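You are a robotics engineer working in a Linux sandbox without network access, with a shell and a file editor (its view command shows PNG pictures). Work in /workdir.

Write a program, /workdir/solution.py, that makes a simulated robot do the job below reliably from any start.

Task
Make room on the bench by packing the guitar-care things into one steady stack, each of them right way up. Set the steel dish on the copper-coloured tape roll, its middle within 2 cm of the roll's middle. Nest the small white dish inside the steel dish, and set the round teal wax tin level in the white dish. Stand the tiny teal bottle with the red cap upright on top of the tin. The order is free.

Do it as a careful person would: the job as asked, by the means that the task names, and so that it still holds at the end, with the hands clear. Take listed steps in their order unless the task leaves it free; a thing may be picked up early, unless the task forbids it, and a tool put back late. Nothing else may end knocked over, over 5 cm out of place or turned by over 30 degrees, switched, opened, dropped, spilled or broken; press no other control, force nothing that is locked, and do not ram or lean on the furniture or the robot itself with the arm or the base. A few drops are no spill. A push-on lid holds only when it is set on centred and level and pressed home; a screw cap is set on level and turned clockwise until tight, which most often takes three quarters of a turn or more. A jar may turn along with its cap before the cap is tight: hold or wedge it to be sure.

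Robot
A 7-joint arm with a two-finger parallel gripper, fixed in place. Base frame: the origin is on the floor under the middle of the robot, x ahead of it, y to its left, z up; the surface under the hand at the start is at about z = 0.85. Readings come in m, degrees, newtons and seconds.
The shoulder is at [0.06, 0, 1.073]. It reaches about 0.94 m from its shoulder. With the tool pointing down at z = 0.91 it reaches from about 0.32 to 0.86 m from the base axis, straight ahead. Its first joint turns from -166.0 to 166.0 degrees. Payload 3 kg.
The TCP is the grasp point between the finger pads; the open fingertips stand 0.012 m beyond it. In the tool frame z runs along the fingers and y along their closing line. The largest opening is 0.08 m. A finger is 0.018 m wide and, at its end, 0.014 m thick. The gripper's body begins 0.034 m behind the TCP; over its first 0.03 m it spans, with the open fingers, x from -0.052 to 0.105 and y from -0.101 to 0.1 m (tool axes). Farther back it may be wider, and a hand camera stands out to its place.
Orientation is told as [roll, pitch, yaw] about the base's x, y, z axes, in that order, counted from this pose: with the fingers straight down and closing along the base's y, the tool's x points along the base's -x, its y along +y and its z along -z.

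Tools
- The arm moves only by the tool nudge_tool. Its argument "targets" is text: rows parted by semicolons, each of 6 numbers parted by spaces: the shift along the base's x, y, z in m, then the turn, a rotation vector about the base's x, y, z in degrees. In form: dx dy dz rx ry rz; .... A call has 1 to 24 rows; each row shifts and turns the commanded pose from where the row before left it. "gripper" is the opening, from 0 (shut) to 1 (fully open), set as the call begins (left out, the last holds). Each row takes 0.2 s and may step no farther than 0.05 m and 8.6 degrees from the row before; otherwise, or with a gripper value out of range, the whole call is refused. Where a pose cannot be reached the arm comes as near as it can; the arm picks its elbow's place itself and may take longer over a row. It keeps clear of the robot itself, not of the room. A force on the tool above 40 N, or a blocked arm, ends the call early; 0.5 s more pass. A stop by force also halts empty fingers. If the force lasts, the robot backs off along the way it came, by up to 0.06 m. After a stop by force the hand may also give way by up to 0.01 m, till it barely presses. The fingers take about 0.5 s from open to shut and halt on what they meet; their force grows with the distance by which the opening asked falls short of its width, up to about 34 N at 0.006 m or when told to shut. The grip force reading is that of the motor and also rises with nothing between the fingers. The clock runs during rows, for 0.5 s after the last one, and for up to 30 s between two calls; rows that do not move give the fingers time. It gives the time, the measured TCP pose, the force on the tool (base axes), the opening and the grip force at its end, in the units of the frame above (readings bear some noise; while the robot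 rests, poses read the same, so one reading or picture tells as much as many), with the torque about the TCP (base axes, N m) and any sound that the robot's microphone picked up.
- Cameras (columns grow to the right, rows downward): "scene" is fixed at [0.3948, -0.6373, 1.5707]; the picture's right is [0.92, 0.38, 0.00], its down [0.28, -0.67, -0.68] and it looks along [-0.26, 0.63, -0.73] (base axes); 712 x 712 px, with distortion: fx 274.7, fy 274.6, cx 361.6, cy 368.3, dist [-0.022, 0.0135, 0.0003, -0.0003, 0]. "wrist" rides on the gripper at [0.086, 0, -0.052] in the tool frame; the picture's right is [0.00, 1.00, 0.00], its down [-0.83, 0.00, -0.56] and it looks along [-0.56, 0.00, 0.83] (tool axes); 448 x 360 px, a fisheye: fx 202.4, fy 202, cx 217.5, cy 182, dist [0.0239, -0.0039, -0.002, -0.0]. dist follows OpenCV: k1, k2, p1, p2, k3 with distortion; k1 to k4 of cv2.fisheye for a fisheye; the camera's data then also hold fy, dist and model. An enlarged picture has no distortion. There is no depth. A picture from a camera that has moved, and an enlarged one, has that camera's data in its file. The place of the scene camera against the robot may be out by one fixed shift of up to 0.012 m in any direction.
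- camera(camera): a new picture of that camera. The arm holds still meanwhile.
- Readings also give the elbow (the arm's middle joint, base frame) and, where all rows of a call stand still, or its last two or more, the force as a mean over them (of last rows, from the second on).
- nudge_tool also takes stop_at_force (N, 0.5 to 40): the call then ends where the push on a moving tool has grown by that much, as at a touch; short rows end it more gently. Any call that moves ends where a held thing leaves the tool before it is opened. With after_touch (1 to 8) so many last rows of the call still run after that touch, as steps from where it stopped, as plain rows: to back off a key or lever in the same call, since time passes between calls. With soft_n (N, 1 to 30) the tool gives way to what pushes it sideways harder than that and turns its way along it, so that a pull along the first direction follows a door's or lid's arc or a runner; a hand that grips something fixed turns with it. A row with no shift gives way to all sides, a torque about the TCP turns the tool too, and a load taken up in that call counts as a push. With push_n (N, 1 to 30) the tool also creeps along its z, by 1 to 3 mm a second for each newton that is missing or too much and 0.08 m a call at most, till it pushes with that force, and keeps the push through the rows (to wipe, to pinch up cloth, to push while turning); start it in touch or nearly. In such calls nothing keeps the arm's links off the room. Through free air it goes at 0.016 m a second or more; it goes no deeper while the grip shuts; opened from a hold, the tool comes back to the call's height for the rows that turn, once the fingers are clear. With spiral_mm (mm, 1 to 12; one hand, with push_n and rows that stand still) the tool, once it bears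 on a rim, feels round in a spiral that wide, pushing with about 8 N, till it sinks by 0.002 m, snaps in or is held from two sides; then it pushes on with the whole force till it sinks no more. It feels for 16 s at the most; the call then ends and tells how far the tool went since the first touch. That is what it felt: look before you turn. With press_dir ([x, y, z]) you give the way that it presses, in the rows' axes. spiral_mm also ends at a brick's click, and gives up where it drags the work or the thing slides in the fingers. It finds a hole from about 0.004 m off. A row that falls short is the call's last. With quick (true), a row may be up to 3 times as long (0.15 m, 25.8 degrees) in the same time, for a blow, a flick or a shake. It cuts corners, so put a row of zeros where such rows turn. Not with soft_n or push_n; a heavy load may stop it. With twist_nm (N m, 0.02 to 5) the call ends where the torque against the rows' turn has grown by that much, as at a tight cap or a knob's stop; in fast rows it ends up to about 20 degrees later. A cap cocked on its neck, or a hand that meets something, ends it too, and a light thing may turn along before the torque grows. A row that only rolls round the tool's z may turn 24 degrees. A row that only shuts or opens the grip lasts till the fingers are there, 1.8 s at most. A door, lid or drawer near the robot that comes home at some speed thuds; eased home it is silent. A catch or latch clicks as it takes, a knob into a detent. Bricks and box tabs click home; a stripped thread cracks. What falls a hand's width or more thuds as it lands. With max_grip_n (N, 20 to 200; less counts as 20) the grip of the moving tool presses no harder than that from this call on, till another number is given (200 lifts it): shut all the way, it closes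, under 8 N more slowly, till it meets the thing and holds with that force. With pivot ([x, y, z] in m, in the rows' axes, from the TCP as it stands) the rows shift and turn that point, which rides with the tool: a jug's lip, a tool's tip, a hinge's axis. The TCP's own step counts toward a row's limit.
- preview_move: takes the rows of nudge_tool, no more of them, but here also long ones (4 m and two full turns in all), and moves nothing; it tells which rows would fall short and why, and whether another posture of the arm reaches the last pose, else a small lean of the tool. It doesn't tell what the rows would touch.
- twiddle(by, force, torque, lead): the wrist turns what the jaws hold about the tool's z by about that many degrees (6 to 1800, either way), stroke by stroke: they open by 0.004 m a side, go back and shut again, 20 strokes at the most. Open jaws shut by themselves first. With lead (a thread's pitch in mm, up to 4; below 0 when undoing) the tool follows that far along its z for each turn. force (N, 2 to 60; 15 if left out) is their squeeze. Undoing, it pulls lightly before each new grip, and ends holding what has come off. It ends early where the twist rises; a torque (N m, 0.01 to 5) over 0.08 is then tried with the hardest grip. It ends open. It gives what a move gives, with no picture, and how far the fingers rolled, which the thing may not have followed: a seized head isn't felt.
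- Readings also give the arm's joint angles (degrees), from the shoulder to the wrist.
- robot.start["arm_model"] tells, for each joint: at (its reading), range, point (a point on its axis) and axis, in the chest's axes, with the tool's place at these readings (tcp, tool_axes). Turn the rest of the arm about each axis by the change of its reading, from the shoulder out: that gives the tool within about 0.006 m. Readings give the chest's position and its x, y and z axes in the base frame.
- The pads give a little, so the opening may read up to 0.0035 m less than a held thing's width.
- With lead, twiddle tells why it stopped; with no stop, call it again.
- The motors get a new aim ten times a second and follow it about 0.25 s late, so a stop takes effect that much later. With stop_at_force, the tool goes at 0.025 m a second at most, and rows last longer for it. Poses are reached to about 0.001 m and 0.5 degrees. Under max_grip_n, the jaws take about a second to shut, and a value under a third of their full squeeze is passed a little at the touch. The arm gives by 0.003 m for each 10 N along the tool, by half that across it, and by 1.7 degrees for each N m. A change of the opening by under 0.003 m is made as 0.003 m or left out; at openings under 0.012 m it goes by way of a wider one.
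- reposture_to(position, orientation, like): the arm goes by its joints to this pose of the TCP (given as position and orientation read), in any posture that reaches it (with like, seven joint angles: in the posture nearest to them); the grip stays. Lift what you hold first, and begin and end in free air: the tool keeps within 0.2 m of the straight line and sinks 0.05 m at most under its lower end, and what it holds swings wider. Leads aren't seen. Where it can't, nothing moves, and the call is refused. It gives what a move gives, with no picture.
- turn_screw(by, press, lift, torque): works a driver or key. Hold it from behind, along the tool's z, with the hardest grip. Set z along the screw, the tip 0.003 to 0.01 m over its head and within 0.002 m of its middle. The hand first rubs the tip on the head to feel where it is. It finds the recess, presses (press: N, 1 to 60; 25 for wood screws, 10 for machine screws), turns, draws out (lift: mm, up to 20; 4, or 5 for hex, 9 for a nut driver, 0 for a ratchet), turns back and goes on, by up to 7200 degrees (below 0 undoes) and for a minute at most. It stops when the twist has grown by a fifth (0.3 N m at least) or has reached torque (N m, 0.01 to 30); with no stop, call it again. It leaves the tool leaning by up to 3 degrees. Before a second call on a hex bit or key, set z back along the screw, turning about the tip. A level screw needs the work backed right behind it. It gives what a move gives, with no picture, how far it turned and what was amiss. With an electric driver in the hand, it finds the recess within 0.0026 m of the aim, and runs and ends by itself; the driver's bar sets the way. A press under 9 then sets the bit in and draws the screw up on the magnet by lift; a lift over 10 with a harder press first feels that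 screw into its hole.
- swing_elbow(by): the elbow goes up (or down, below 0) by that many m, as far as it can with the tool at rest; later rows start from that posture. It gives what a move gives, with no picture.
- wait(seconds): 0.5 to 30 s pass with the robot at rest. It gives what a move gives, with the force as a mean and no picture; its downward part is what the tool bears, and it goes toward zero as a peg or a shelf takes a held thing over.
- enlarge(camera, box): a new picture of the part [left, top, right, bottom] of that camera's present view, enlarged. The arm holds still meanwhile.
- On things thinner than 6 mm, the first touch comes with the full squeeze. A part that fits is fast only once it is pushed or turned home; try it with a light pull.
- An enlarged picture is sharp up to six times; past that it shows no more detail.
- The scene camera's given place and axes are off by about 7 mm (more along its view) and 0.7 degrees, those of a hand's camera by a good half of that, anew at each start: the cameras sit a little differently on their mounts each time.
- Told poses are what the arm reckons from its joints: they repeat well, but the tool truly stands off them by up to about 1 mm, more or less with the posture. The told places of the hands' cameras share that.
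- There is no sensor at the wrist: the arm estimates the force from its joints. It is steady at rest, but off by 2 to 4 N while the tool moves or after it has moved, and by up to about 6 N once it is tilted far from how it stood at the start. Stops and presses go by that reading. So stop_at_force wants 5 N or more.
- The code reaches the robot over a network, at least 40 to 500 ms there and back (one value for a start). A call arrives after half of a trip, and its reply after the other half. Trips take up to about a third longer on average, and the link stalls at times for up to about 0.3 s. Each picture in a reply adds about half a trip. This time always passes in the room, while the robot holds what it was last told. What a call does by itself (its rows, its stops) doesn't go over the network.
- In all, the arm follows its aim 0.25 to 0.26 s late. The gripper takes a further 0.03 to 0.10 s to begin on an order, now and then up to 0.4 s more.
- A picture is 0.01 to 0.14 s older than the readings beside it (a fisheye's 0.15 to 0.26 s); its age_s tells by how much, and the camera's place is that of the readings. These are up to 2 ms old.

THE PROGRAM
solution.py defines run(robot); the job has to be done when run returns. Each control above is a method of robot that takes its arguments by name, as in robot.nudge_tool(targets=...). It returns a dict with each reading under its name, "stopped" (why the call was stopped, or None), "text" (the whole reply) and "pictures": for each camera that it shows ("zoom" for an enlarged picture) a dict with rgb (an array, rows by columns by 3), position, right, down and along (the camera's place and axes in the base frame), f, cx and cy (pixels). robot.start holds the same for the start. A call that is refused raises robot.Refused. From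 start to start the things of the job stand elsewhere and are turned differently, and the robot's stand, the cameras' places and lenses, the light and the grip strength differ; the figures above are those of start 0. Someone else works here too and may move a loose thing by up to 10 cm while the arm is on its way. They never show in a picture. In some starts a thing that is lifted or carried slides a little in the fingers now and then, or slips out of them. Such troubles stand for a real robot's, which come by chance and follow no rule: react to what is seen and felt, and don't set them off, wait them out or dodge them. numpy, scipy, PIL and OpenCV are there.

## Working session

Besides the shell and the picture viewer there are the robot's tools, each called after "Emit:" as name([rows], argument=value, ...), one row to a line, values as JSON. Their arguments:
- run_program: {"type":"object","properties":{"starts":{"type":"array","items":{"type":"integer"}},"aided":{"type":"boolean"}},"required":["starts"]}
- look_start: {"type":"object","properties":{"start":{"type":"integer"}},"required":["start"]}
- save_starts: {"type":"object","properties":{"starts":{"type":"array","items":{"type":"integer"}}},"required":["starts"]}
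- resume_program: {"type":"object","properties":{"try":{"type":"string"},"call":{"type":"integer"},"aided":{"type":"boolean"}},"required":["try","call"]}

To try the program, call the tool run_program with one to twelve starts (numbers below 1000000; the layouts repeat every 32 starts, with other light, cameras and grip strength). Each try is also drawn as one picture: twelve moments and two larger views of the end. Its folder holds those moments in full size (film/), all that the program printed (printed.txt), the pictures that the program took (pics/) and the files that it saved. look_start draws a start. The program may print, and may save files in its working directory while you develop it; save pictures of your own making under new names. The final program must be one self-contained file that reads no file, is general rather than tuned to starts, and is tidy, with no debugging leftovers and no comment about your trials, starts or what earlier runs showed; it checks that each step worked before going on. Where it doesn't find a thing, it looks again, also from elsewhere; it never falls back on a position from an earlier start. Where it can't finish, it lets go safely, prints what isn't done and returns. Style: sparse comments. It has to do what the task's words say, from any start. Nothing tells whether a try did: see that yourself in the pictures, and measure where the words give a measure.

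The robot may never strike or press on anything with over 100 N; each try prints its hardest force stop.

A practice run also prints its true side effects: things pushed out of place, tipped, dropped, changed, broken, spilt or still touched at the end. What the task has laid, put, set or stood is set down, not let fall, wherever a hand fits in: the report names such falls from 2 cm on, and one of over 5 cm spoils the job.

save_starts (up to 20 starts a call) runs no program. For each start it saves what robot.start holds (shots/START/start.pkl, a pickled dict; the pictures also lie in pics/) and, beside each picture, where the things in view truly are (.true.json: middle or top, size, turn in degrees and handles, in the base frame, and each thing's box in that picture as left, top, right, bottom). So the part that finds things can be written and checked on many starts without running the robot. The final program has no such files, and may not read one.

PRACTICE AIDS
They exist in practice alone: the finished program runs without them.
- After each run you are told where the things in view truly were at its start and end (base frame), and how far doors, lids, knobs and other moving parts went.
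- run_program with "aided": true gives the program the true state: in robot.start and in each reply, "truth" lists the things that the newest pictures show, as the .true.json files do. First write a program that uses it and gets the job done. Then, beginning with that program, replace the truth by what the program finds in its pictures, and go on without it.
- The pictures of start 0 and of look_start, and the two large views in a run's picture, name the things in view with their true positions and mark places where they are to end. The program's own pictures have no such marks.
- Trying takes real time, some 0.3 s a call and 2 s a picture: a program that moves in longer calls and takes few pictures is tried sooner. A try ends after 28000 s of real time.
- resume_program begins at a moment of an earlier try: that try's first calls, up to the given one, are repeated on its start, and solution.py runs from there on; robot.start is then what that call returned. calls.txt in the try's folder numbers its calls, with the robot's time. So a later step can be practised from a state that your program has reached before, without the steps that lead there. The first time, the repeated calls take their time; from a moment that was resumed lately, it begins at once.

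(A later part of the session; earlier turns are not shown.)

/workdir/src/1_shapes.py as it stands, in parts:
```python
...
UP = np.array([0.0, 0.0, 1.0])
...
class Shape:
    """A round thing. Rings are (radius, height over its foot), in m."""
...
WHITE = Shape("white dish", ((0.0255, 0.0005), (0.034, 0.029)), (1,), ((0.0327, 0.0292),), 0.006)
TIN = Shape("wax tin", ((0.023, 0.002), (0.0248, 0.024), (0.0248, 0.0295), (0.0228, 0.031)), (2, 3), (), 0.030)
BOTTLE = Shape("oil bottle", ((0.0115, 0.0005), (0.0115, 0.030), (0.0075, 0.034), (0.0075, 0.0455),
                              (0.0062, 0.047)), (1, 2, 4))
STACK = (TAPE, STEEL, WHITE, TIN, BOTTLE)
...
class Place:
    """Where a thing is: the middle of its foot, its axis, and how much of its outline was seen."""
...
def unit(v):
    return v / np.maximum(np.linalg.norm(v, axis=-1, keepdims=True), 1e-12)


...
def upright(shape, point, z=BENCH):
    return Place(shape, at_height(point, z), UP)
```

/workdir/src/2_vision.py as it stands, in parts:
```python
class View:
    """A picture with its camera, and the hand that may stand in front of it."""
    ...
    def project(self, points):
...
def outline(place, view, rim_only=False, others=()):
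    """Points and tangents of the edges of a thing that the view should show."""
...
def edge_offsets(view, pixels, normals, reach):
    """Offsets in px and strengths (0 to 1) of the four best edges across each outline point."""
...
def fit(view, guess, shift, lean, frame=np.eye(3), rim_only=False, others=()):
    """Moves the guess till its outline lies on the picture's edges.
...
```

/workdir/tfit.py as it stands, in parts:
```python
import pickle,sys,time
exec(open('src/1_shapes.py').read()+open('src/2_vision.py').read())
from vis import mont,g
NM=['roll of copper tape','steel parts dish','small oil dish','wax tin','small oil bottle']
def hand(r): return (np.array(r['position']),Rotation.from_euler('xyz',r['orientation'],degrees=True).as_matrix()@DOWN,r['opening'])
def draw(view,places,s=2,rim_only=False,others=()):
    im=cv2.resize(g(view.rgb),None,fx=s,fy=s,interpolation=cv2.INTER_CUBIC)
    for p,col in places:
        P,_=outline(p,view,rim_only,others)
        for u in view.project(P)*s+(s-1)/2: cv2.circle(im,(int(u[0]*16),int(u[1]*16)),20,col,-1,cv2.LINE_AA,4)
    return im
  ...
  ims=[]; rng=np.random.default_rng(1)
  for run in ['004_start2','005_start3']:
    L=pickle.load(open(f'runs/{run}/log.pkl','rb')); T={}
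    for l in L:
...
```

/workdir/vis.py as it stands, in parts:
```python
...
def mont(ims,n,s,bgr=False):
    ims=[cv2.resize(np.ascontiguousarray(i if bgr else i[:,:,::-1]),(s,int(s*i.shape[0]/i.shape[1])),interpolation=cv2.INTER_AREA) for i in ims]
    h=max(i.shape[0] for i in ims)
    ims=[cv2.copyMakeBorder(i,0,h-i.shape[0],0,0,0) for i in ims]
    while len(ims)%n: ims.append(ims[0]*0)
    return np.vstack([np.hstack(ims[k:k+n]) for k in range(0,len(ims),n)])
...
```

View /workdir/v/fit1.png

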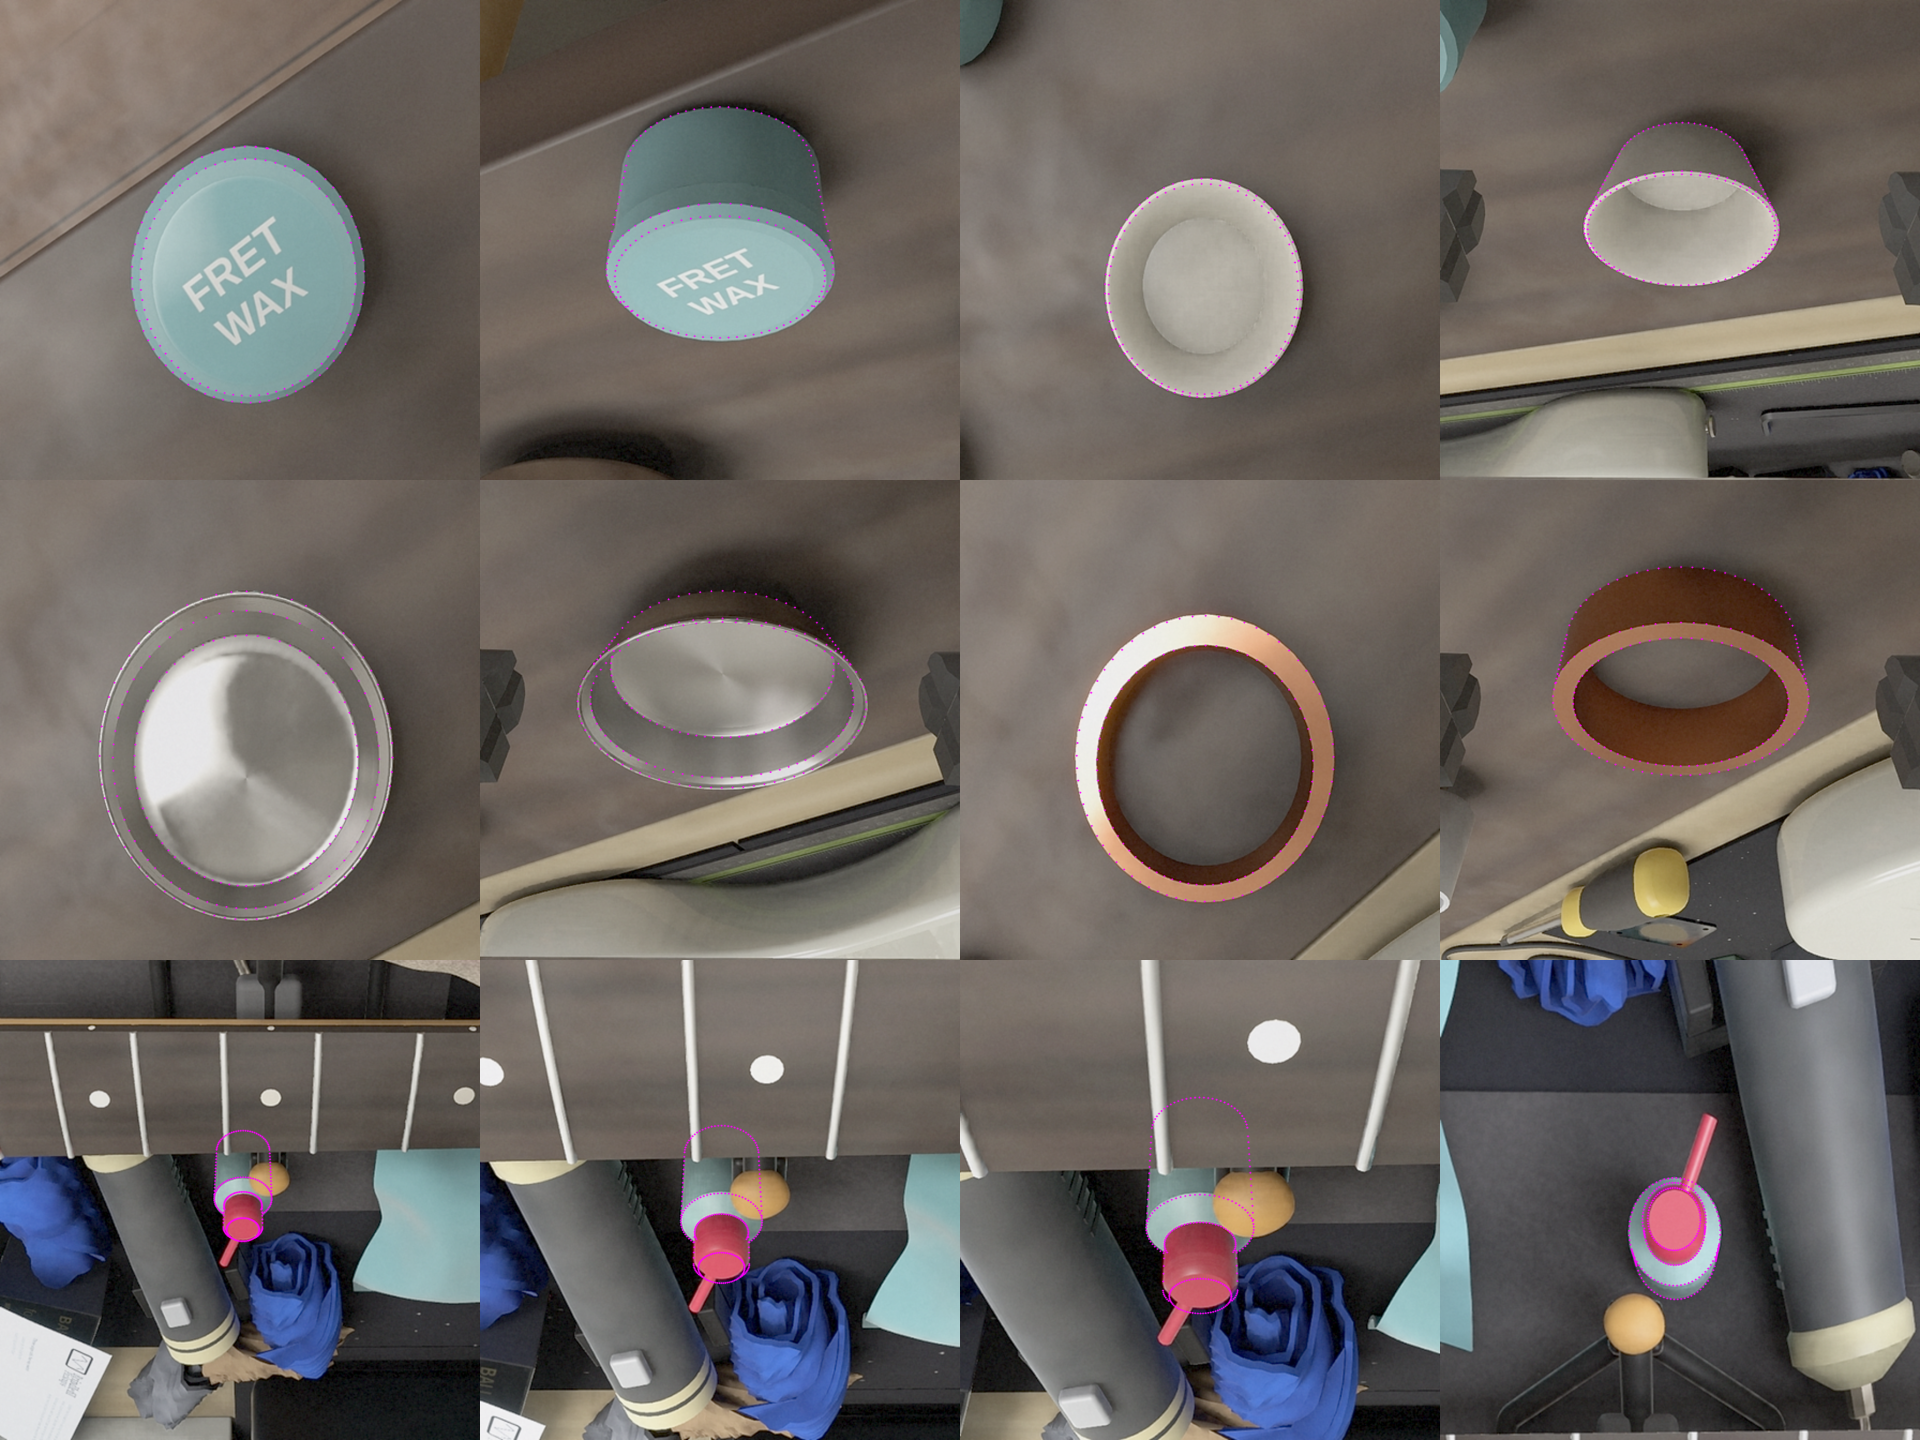

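View /workdir/v/fit2.png

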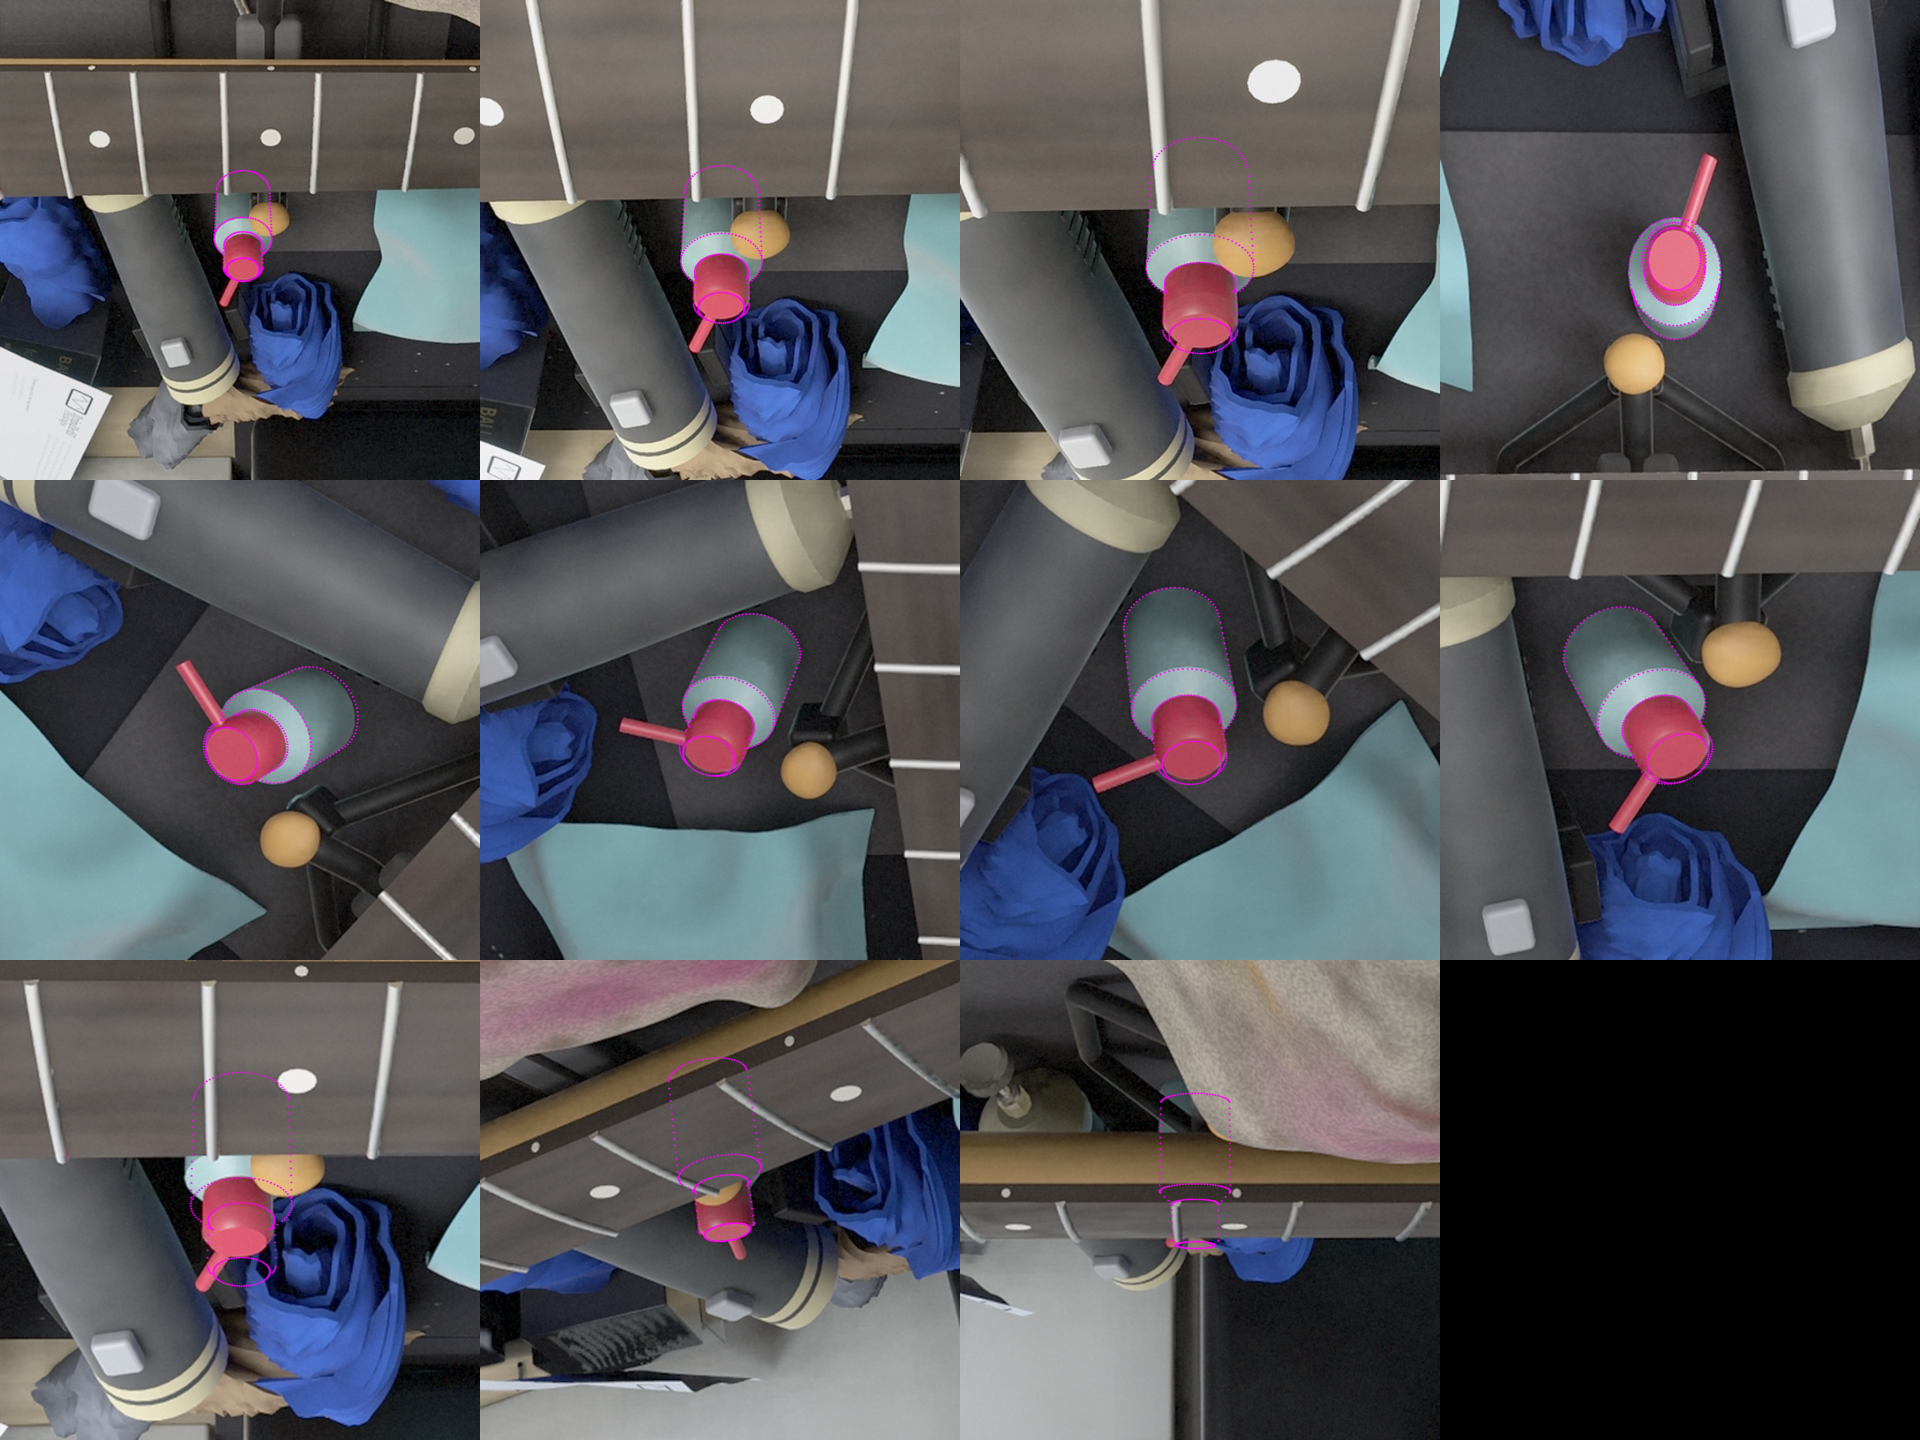

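```bash
cd /workdir; cat > tprof.py <<'E'
from tfit import *
from scipy.optimize import least_squares
def views(run,idx):
    L=pickle.load(open(f'runs/{run}/log.pkl','rb')); return [View(L[i][1],hand=hand(L[i][2])) for i in idx],L
def tune(mk,x0,prior,VP):
    x=np.array(x0,float); places=[Place(mk(x),p.foot,p.axis) for v,p in VP]
    for it in range(6):
        sh=mk(x); places=[fit(v,Place(sh,p.foot,p.axis),(0.003,0.003,0.002),0) for (v,_),p in zip(VP,places)]
        print(np.round(x*1000,2),[round(p.support,2) for p in places])
        J=[];R=[]
        for k,((v,_),p) in enumerate(zip(VP,places)):
            P,T=outline(p,v); u=v.project(P); n=unit(v.project(P+1e-4*T)-u)[:,::-1]*[-1,1]
            px=np.linalg.norm(v.centre-p.top)/v.focal[0]
            off,st=edge_offsets(v,u,n,0.0009/px); w=st*np.exp(-0.5*(off*px/0.0004)**2); j=w.argmax(1); o=off[np.arange(len(P)),j]; w=w.max(1)
            row=np.zeros((len(P),len(x)+3*len(VP)))
            for a in range(len(x)):
                y=x.copy(); y[a]+=1e-7; P2,_=outline(Place(mk(y),p.foot,p.axis),v)
                if len(P2)!=len(P): y[a]-=2e-7; P2,_=outline(Place(mk(y),p.foot,p.axis),v); row[:,a]=-((v.project(P2)-u)*n).sum(1)*1e7
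                else: row[:,a]=((v.project(P2)-u)*n).sum(1)*1e7
            for a in range(3): row[:,len(x)+3*k+a]=((v.project(P+1e-5*np.eye(3)[a])-u)*n).sum(1)*1e5
            J.append(row*np.sqrt(w)[:,None]); R.append(o*np.sqrt(w))
        J=np.vstack(J);R=np.concatenate(R); Pm=np.diag(np.r_[1/np.array(prior),np.ones(3*len(VP))/0.003])
        d=np.linalg.lstsq(np.vstack([J,Pm]),np.r_[R,np.zeros(len(Pm))],rcond=None)[0]; x+=d[:len(x)]
    return places
V,L=views('005_start3',[9,12,15,18,21]); t=[t for l in L for t in l[3] if t['name']==NM[4]][0]
VP=[(v,fit(v,upright(BOTTLE,t['centre'],0.855),(0.008,0.008,0),0)) for v in V]
mk=lambda x:Shape('b',((0.0115,0.0005),(0.0115,x[0]),(x[1],x[2]),(x[3],x[4]),(x[5],x[6])),(1,2,4))
pl=tune(mk,[0.030,0.0072,0.034,0.0072,0.045,0.0062,0.046],[0.001]*7,VP)
ims=[draw(v,[(p,(255,255,0))],4)[400:1500,400:1500] for (v,_),p in zip(VP,pl)]
V,L=views('004_start2',[6,8]); t=[t for l in L for t in l[3] if t['name']==NM[3]][0]
VP=[(v,fit(v,upright(TIN,t['centre']),(0.008,0.008,0),0)) for v in V]
V,L=views('006_start25',[38]); t=[t for t in L[38][3] if t['name']==NM[3]][0]
VP+=[(v,fit(v,upright(TIN,t['centre']),(0.008,0.008,0),0)) for v in V]
mk=lambda x:Shape('t',((x[0],0.001),(x[1],x[2]),(0.024,x[3]),(x[4],0.030)),(2,3))
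pl=tune(mk,[0.0225,0.0238,0.024,0.0285,0.022],[0.001]*5,VP)
ims+=[draw(v,[(p,(255,0,255))],4) for (v,_),p in zip(VP,pl)]
cv2.imwrite('v/fit3.png',mont(ims,4,500))
E
python3 tprof.py
```

```text
[30.   7.2 34.   7.2 45.   6.2 46. ] [0.89, 0.72, 0.75, 0.85, 0.74]
[28.92  7.33 33.34  7.27 43.42  6.06 45.01] [0.95, 0.84, 0.87, 0.89, 0.9]
[28.6   7.35 33.07  7.37 42.75  6.03 44.67] [0.96, 0.9, 0.88, 0.9, 0.93]
[28.55  7.35 33.    7.39 42.63  6.02 44.6 ] [0.96, 0.9, 0.88, 0.91, 0.93]
[28.54  7.35 32.99  7.4  42.61  6.03 44.59] [0.96, 0.89, 0.88, 0.91, 0.93]
[28.54  7.35 32.99  7.4  42.58  6.02 44.59] [0.96, 0.9, 0.88, 0.92, 0.93]
[22.5 23.8 24.  28.5 22. ] [0.94, 0.62, 0.68]
[22.7  23.76 24.06 28.05 22.02] [0.94, 0.78, 0.8]
[22.79 23.73 24.05 27.99 22.03] [0.94, 0.77, 0.81]
[22.86 23.7  24.   27.99 22.03] [0.94, 0.78, 0.82]
[22.89 23.72 23.73 27.99 22.03] [0.94, 0.79, 0.83]
[22.91 23.7  23.51 28.   22.03] [0.94, 0.79, 0.83]
```

View /workdir/v/fit3.png

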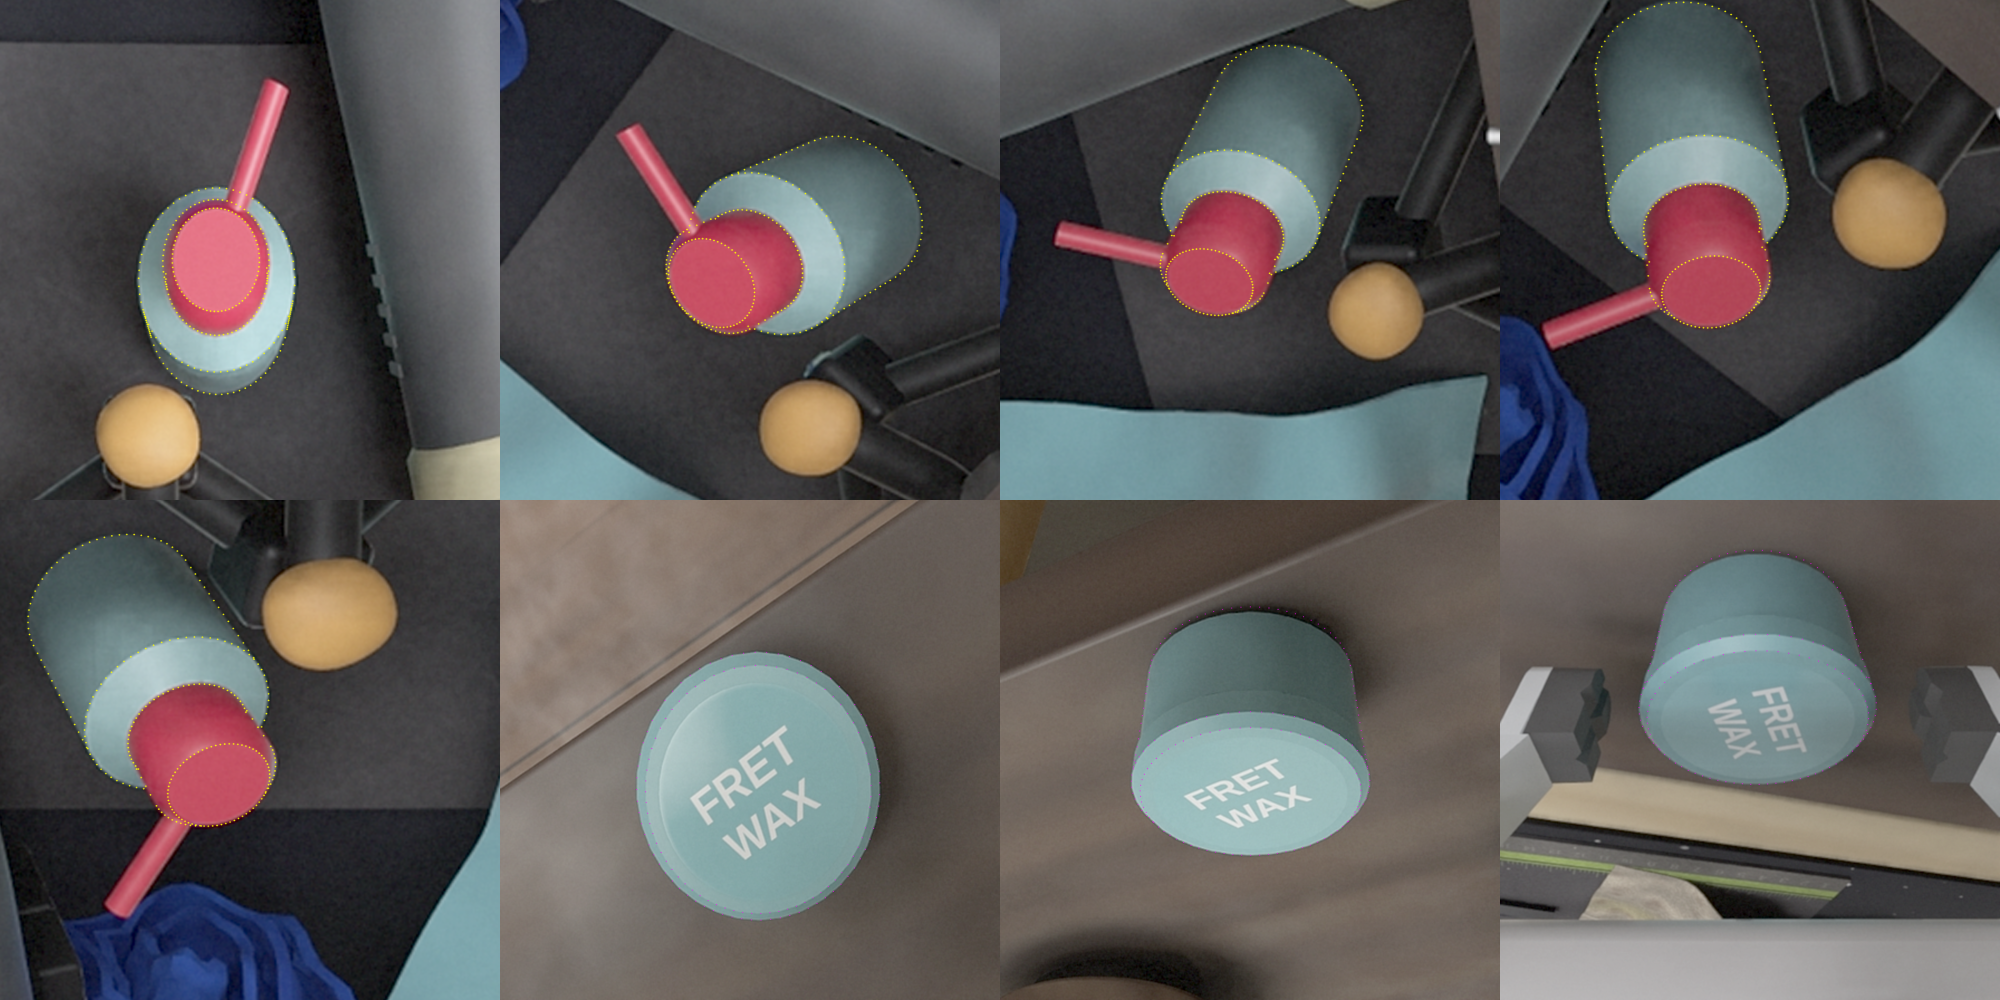

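```bash
cd /workdir; python3 - <<'E'
s=open('src/1_shapes.py').read()
a=s.index('TIN = Shape'); b=s.index('STACK = ')
s=s[:a]+'''TIN = Shape("wax tin", ((0.0229, 0.001), (0.024, 0.028), (0.022, 0.030)), (1, 2), (), 0.030)
BOTTLE = Shape("oil bottle", ((0.0115, 0.002), (0.0115, 0.030), (0.0074, 0.0344), (0.0074, 0.044),
                              (0.006, 0.046)), (1, 2, 4))
'''+s[b:]
open('src/1_shapes.py','w').write(s)
E
cat > tfit2.py <<'E'
from tfit import *
L=pickle.load(open('runs/006_start25/log.pkl','rb')); ims=[]; rng=np.random.default_rng(0)
for i,(tag,pic,r,tr) in enumerate(L):
    if not (tag.startswith('zoom') or (tag.startswith('wrist') and 'left' in tag)): continue
    k=[j for j,n in enumerate(['tape','steel','oil dish','wax tin','bottle']) if n in tag][0]
    T={t['name']:t for t in tr}; 
    if NM[k] not in T: continue
    t=T[NM[k]]; v=View(pic,hand=hand(r)); sh=STACK[k]
    true=upright(sh,t['centre'],t['centre'][2]-sh.height/2); res=[]
    for _ in range(3):
        gs=Place(sh,true.foot+rng.normal(0,0.002,3),unit(UP+rng.normal(0,0.06,3)))
        p=fit(v,gs,0.005,8,rim_only=('left' in tag or 'down' in tag) and sh is not BOTTLE); res.append((np.round((p.middle-true.middle)*1000,1).tolist(),round(p.tilt,1),round(p.support,2)))
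    print(i,tag,t['tilt'],res)
    ims.append(draw(v,[(p,(255,0,255))]))
cv2.imwrite('v/fit1.png',mont(ims,6,330))
E
python3 tfit2.py; python3 tfit.py | cut -c1-80,150-
```

```text
2 zoom steel at 0 [([-1.2, 0.4, -3.1], 0.2, 0.75), ([-1.3, 0.4, -3.1], 0.2, 0.74), ([-1.2, 0.4, -3.1], 0.2, 0.74)]
5 zoom steel shut 0 [([-1.1, 0.6, -3.1], 0.1, 0.74), ([-1.7, 0.9, -2.7], 0.2, 0.74), ([-1.6, 0.9, -2.7], 0.2, 0.73)]
8 zoom steel up 3 [([-0.9, 0.5, -3.3], 2.7, 0.77), ([-0.9, 0.5, -3.3], 2.7, 0.77), ([-0.9, 0.5, -3.3], 2.7, 0.77)]
11 zoom steel over 2 [([-1.5, 1.2, -3.5], 2.2, 0.79), ([-1.5, 1.2, -3.5], 2.2, 0.79), ([-1.5, 1.2, -3.5], 2.2, 0.79)]
14 zoom steel down 2 [([-1.2, 1.4, -2.9], 1.7, 0.85), ([-1.2, 1.4, -2.9], 1.7, 0.85), ([-1.2, 1.4, -2.9], 1.7, 0.85)]
15 wrist steel left 0 [([-3.4, 0.6, -2.1], 0.4, 0.77), ([-3.6, 0.6, -2.1], 0.4, 0.75), ([-3.6, 0.6, -2.0], 0.4, 0.77)]
17 zoom steel left 0 [([-1.5, 1.4, -2.7], 0.4, 0.83), ([-1.5, 1.4, -2.6], 0.5, 0.83), ([-1.5, 1.4, -2.7], 0.4, 0.83)]
20 zoom small oil dish at 0 [([-1.9, -2.5, -1.4], 0.1, 0.78), ([-1.9, -2.5, -1.4], 0.1, 0.78), ([-1.9, -2.6, -1.4], 0.1, 0.78)]
23 zoom small oil dish shut 0 [([-1.7, -2.7, -1.3], 0.2, 0.75), ([-1.7, -2.7, -1.3], 0.2, 0.75), ([-1.7, -2.7, -1.3], 0.2, 0.75)]
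26 zoom small oil dish up 0 [([-2.7, -2.1, -1.8], 0.6, 0.8), ([-2.7, -2.2, -1.6], 0.8, 0.76), ([-2.7, -2.1, -1.8], 0.5, 0.77)]
29 zoom small oil dish over 0 [([-3.3, 2.1, -1.3], 0.6, 0.76), ([-3.3, 2.1, -1.3], 0.5, 0.78), ([-3.3, 2.1, -1.3], 0.6, 0.75)]
32 zoom small oil dish down 0 [([-2.7, 2.2, -1.3], 0.6, 0.7), ([-2.8, 2.1, -1.2], 0.7, 0.71), ([-2.7, 2.2, -1.3], 0.6, 0.7)]
33 wrist small oil dish left 0 [([-4.9, 0.7, 3.2], 3.4, 0.74), ([-4.9, 0.7, 3.1], 3.6, 0.71), ([-4.8, 0.7, 3.0], 3.5, 0.7)]
35 zoom small oil dish left 0 [([-2.7, 2.3, -1.2], 0.6, 0.71), ([-2.7, 2.2, -1.1], 0.7, 0.71), ([-2.7, 2.2, -1.1], 0.7, 0.71)]
38 zoom wax tin at 0 [([-3.4, -3.6, 1.6], 0.0, 0.82), ([-3.4, -3.6, 1.6], 0.0, 0.82), ([-3.4, -3.6, 1.6], 0.0, 0.82)]
41 zoom wax tin shut 0 [([-4.1, -2.9, 1.4], 0.2, 0.81), ([-4.1, -2.9, 1.4], 0.2, 0.8), ([-4.1, -2.9, 1.4], 0.2, 0.8)]
44 zoom wax tin up 0 [([-3.6, -3.1, 1.0], 0.4, 0.72), ([-3.6, -3.1, 1.0], 0.4, 0.73), ([-3.6, -3.1, 1.0], 0.4, 0.72)]
47 zoom wax tin over 0 [([-5.2, 1.0, 0.9], 0.4, 0.73), ([-5.2, 1.0, 0.9], 0.4, 0.73), ([-5.2, 1.0, 0.9], 0.4, 0.72)]
50 zoom wax tin down 0 [([-4.9, 1.0, 1.9], 0.3, 0.83), ([-4.9, 1.0, 1.9], 0.3, 0.83), ([-4.9, 1.0, 1.9], 0.3, 0.83)]
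51 wrist wax tin left 0 [([-7.3, -0.4, 5.0], 1.9, 0.7), ([-7.3, -0.4, 4.9], 1.9, 0.7), ([-7.2, -0.4, 4.8], 1.8, 0.7)]
53 zoom wax tin left 0 [([-5.4, -1.1, 13.4], 11.7, 0.51), ([-6.0, 0.9, 4.5], 0.4, 0.69), ([-5.9, 0.9, 4.5], 0.5, 0.7)]
56 zoom bottle over 0 [([4.7, 0.2, 0.6], 0.3, 0.84), ([4.7, 0.2, 0.6], 0.3, 0.84), ([4.7, 0.2, 0.6], 0.3, 0.84)]
59 zoom bottle at 0 [([4.9, 0.2, -0.1], 0.3, 0.89), ([4.9, 0.2, -0.1], 0.3, 0.89), ([4.9, 0.2, -0.1], 0.3, 0.88)]
62 zoom bottle shut 1 [([4.9, 0.0, -0.3], 0.7, 0.82), ([-4.6, -2.3, 5.8], 18.0, 0.44), ([-5.5, -2.7, 5.0], 17.6, 0.45)]
65 zoom bottle up 1 [([4.2, -0.2, -1.6], 1.0, 0.75), ([4.2, -0.2, -1.6], 1.0, 0.74), ([4.2, -0.2, -1.6], 1.0, 0.73)]
68 zoom bottle over tin 0 [([-1.1, -2.4, -0.7], 0.6, 0.75), ([-1.1, -2.4, -0.7], 0.6, 0.75), ([-1.1, -2.4, -0.7], 0.6, 0.76)]
71 zoom bottle down 0 [([-1.0, -3.1, -1.4], 0.5, 0.72), ([-1.0, -3.1, -1.3], 0.4, 0.73), ([-1.0, -3.1, -1.4], 0.4, 0.72)]
72 wrist bottle left 0 [([-2.5, -1.5, -9.4], 2.8, 0.67), ([2.9, 2.5, -11.8], 18.4, 0.56), ([-2.5, -1.5, -9.2], 2.6, 0.68)]
74 zoom bottle left 0 [([-1.2, -2.5, -2.6], 0.3, 0.68), ([-2.5, 0.2, -7.0], 3.2, 0.44), ([-2.0, 1.0, -7.0], 15.5, 0.41)]
004_start2 6 zoom wax tin 0.175 [([0.4, 1.0], 0.41), ([0.4, 1.1], 0.4), ([0.3, 1
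004_start2 8 zoom wax tin 0.195 [([1.1, 0.7], 0.4), ([1.1, 0.7], 0.4), ([1.1, 0.
004_start2 10 zoom small oil dish 0.175 [([-0.9, -0.1], 0.68), ([-0.9, -0.1], 0..3] 0.9 0.78 0.12
004_start2 12 zoom small oil dish 0.196 [([-0.4, -0.6], 0.81), ([-0.4, -0.6], 0..8] 0.1 0.82 0.13
004_start2 14 zoom steel parts dish 0.173 [([-0.7, 0.5], 0.87), ([-0.7, 0.5], 0.] 1.0 0.94 0.16
004_start2 16 zoom steel parts dish 0.195 [([-0.3, -0.3], 0.84), ([-0.3, -0.3], -0.2] 0.1 0.83 0.17
004_start2 18 zoom roll of copper tape 0.179 [([-0.6, 0.6], 0.8), ([-0.6, 0.6],  1.2 0.97 0.12
004_start2 20 zoom roll of copper tape 0.198 [([-0.5, -0.3], 0.95), ([-0.5, -0.3.4  0.1] 0.3 0.95 0.15
004_start2 22 zoom bottle 0.288 [([0.0, 0.5], 0.75), ([0.0, 0.5], 0.75), ([0.0, 9
004_start2 24 zoom bottle 0.205 [([0.5, 0.2], 0.68), ([0.5, 0.2], 0.68), ([0.5, 9
004_start2 26 zoom bottle 0.153 [([0.6, 0.2], 0.68), ([17.1, 15.2], 0.36), ([0.6.21
005_start3 9 zoom bottle 0.269 [([-1.1, 2.7], 0.91), ([-1.1, 2.7], 0.92), ([-1.10.21
005_start3 12 zoom bottle 0.284 [([-0.2, 4.3], 0.68), ([-0.2, 4.3], 0.67), ([-0.2
005_start3 15 zoom bottle 0.314 [([1.6, 4.2], 0.68), ([1.6, 4.2], 0.68), ([1.6, 
005_start3 18 zoom bottle 0.281 [([1.8, 1.7], 0.79), ([1.8, 1.7], 0.8), ([1.8, 1
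005_start3 21 zoom bottle 0.263 [([1.2, -0.5], 0.86), ([1.2, -0.5], 0.83), ([1.2 0.19
005_start3 24 zoom bottle 0.287 [([3.2, 0.4], 0.5), ([3.2, 0.4], 0.51), ([3.2, 0
005_start3 27 zoom bottle 0.353 [([2.6, -1.1], 0.44), ([2.6, -1.1], 0.43), ([2.7 0.17
005_start3 30 zoom bottle 0.407 [([13.9, 14.8], 0.41), ([14.1, 15.0], 0.42), ([1 0.47 0.16
```

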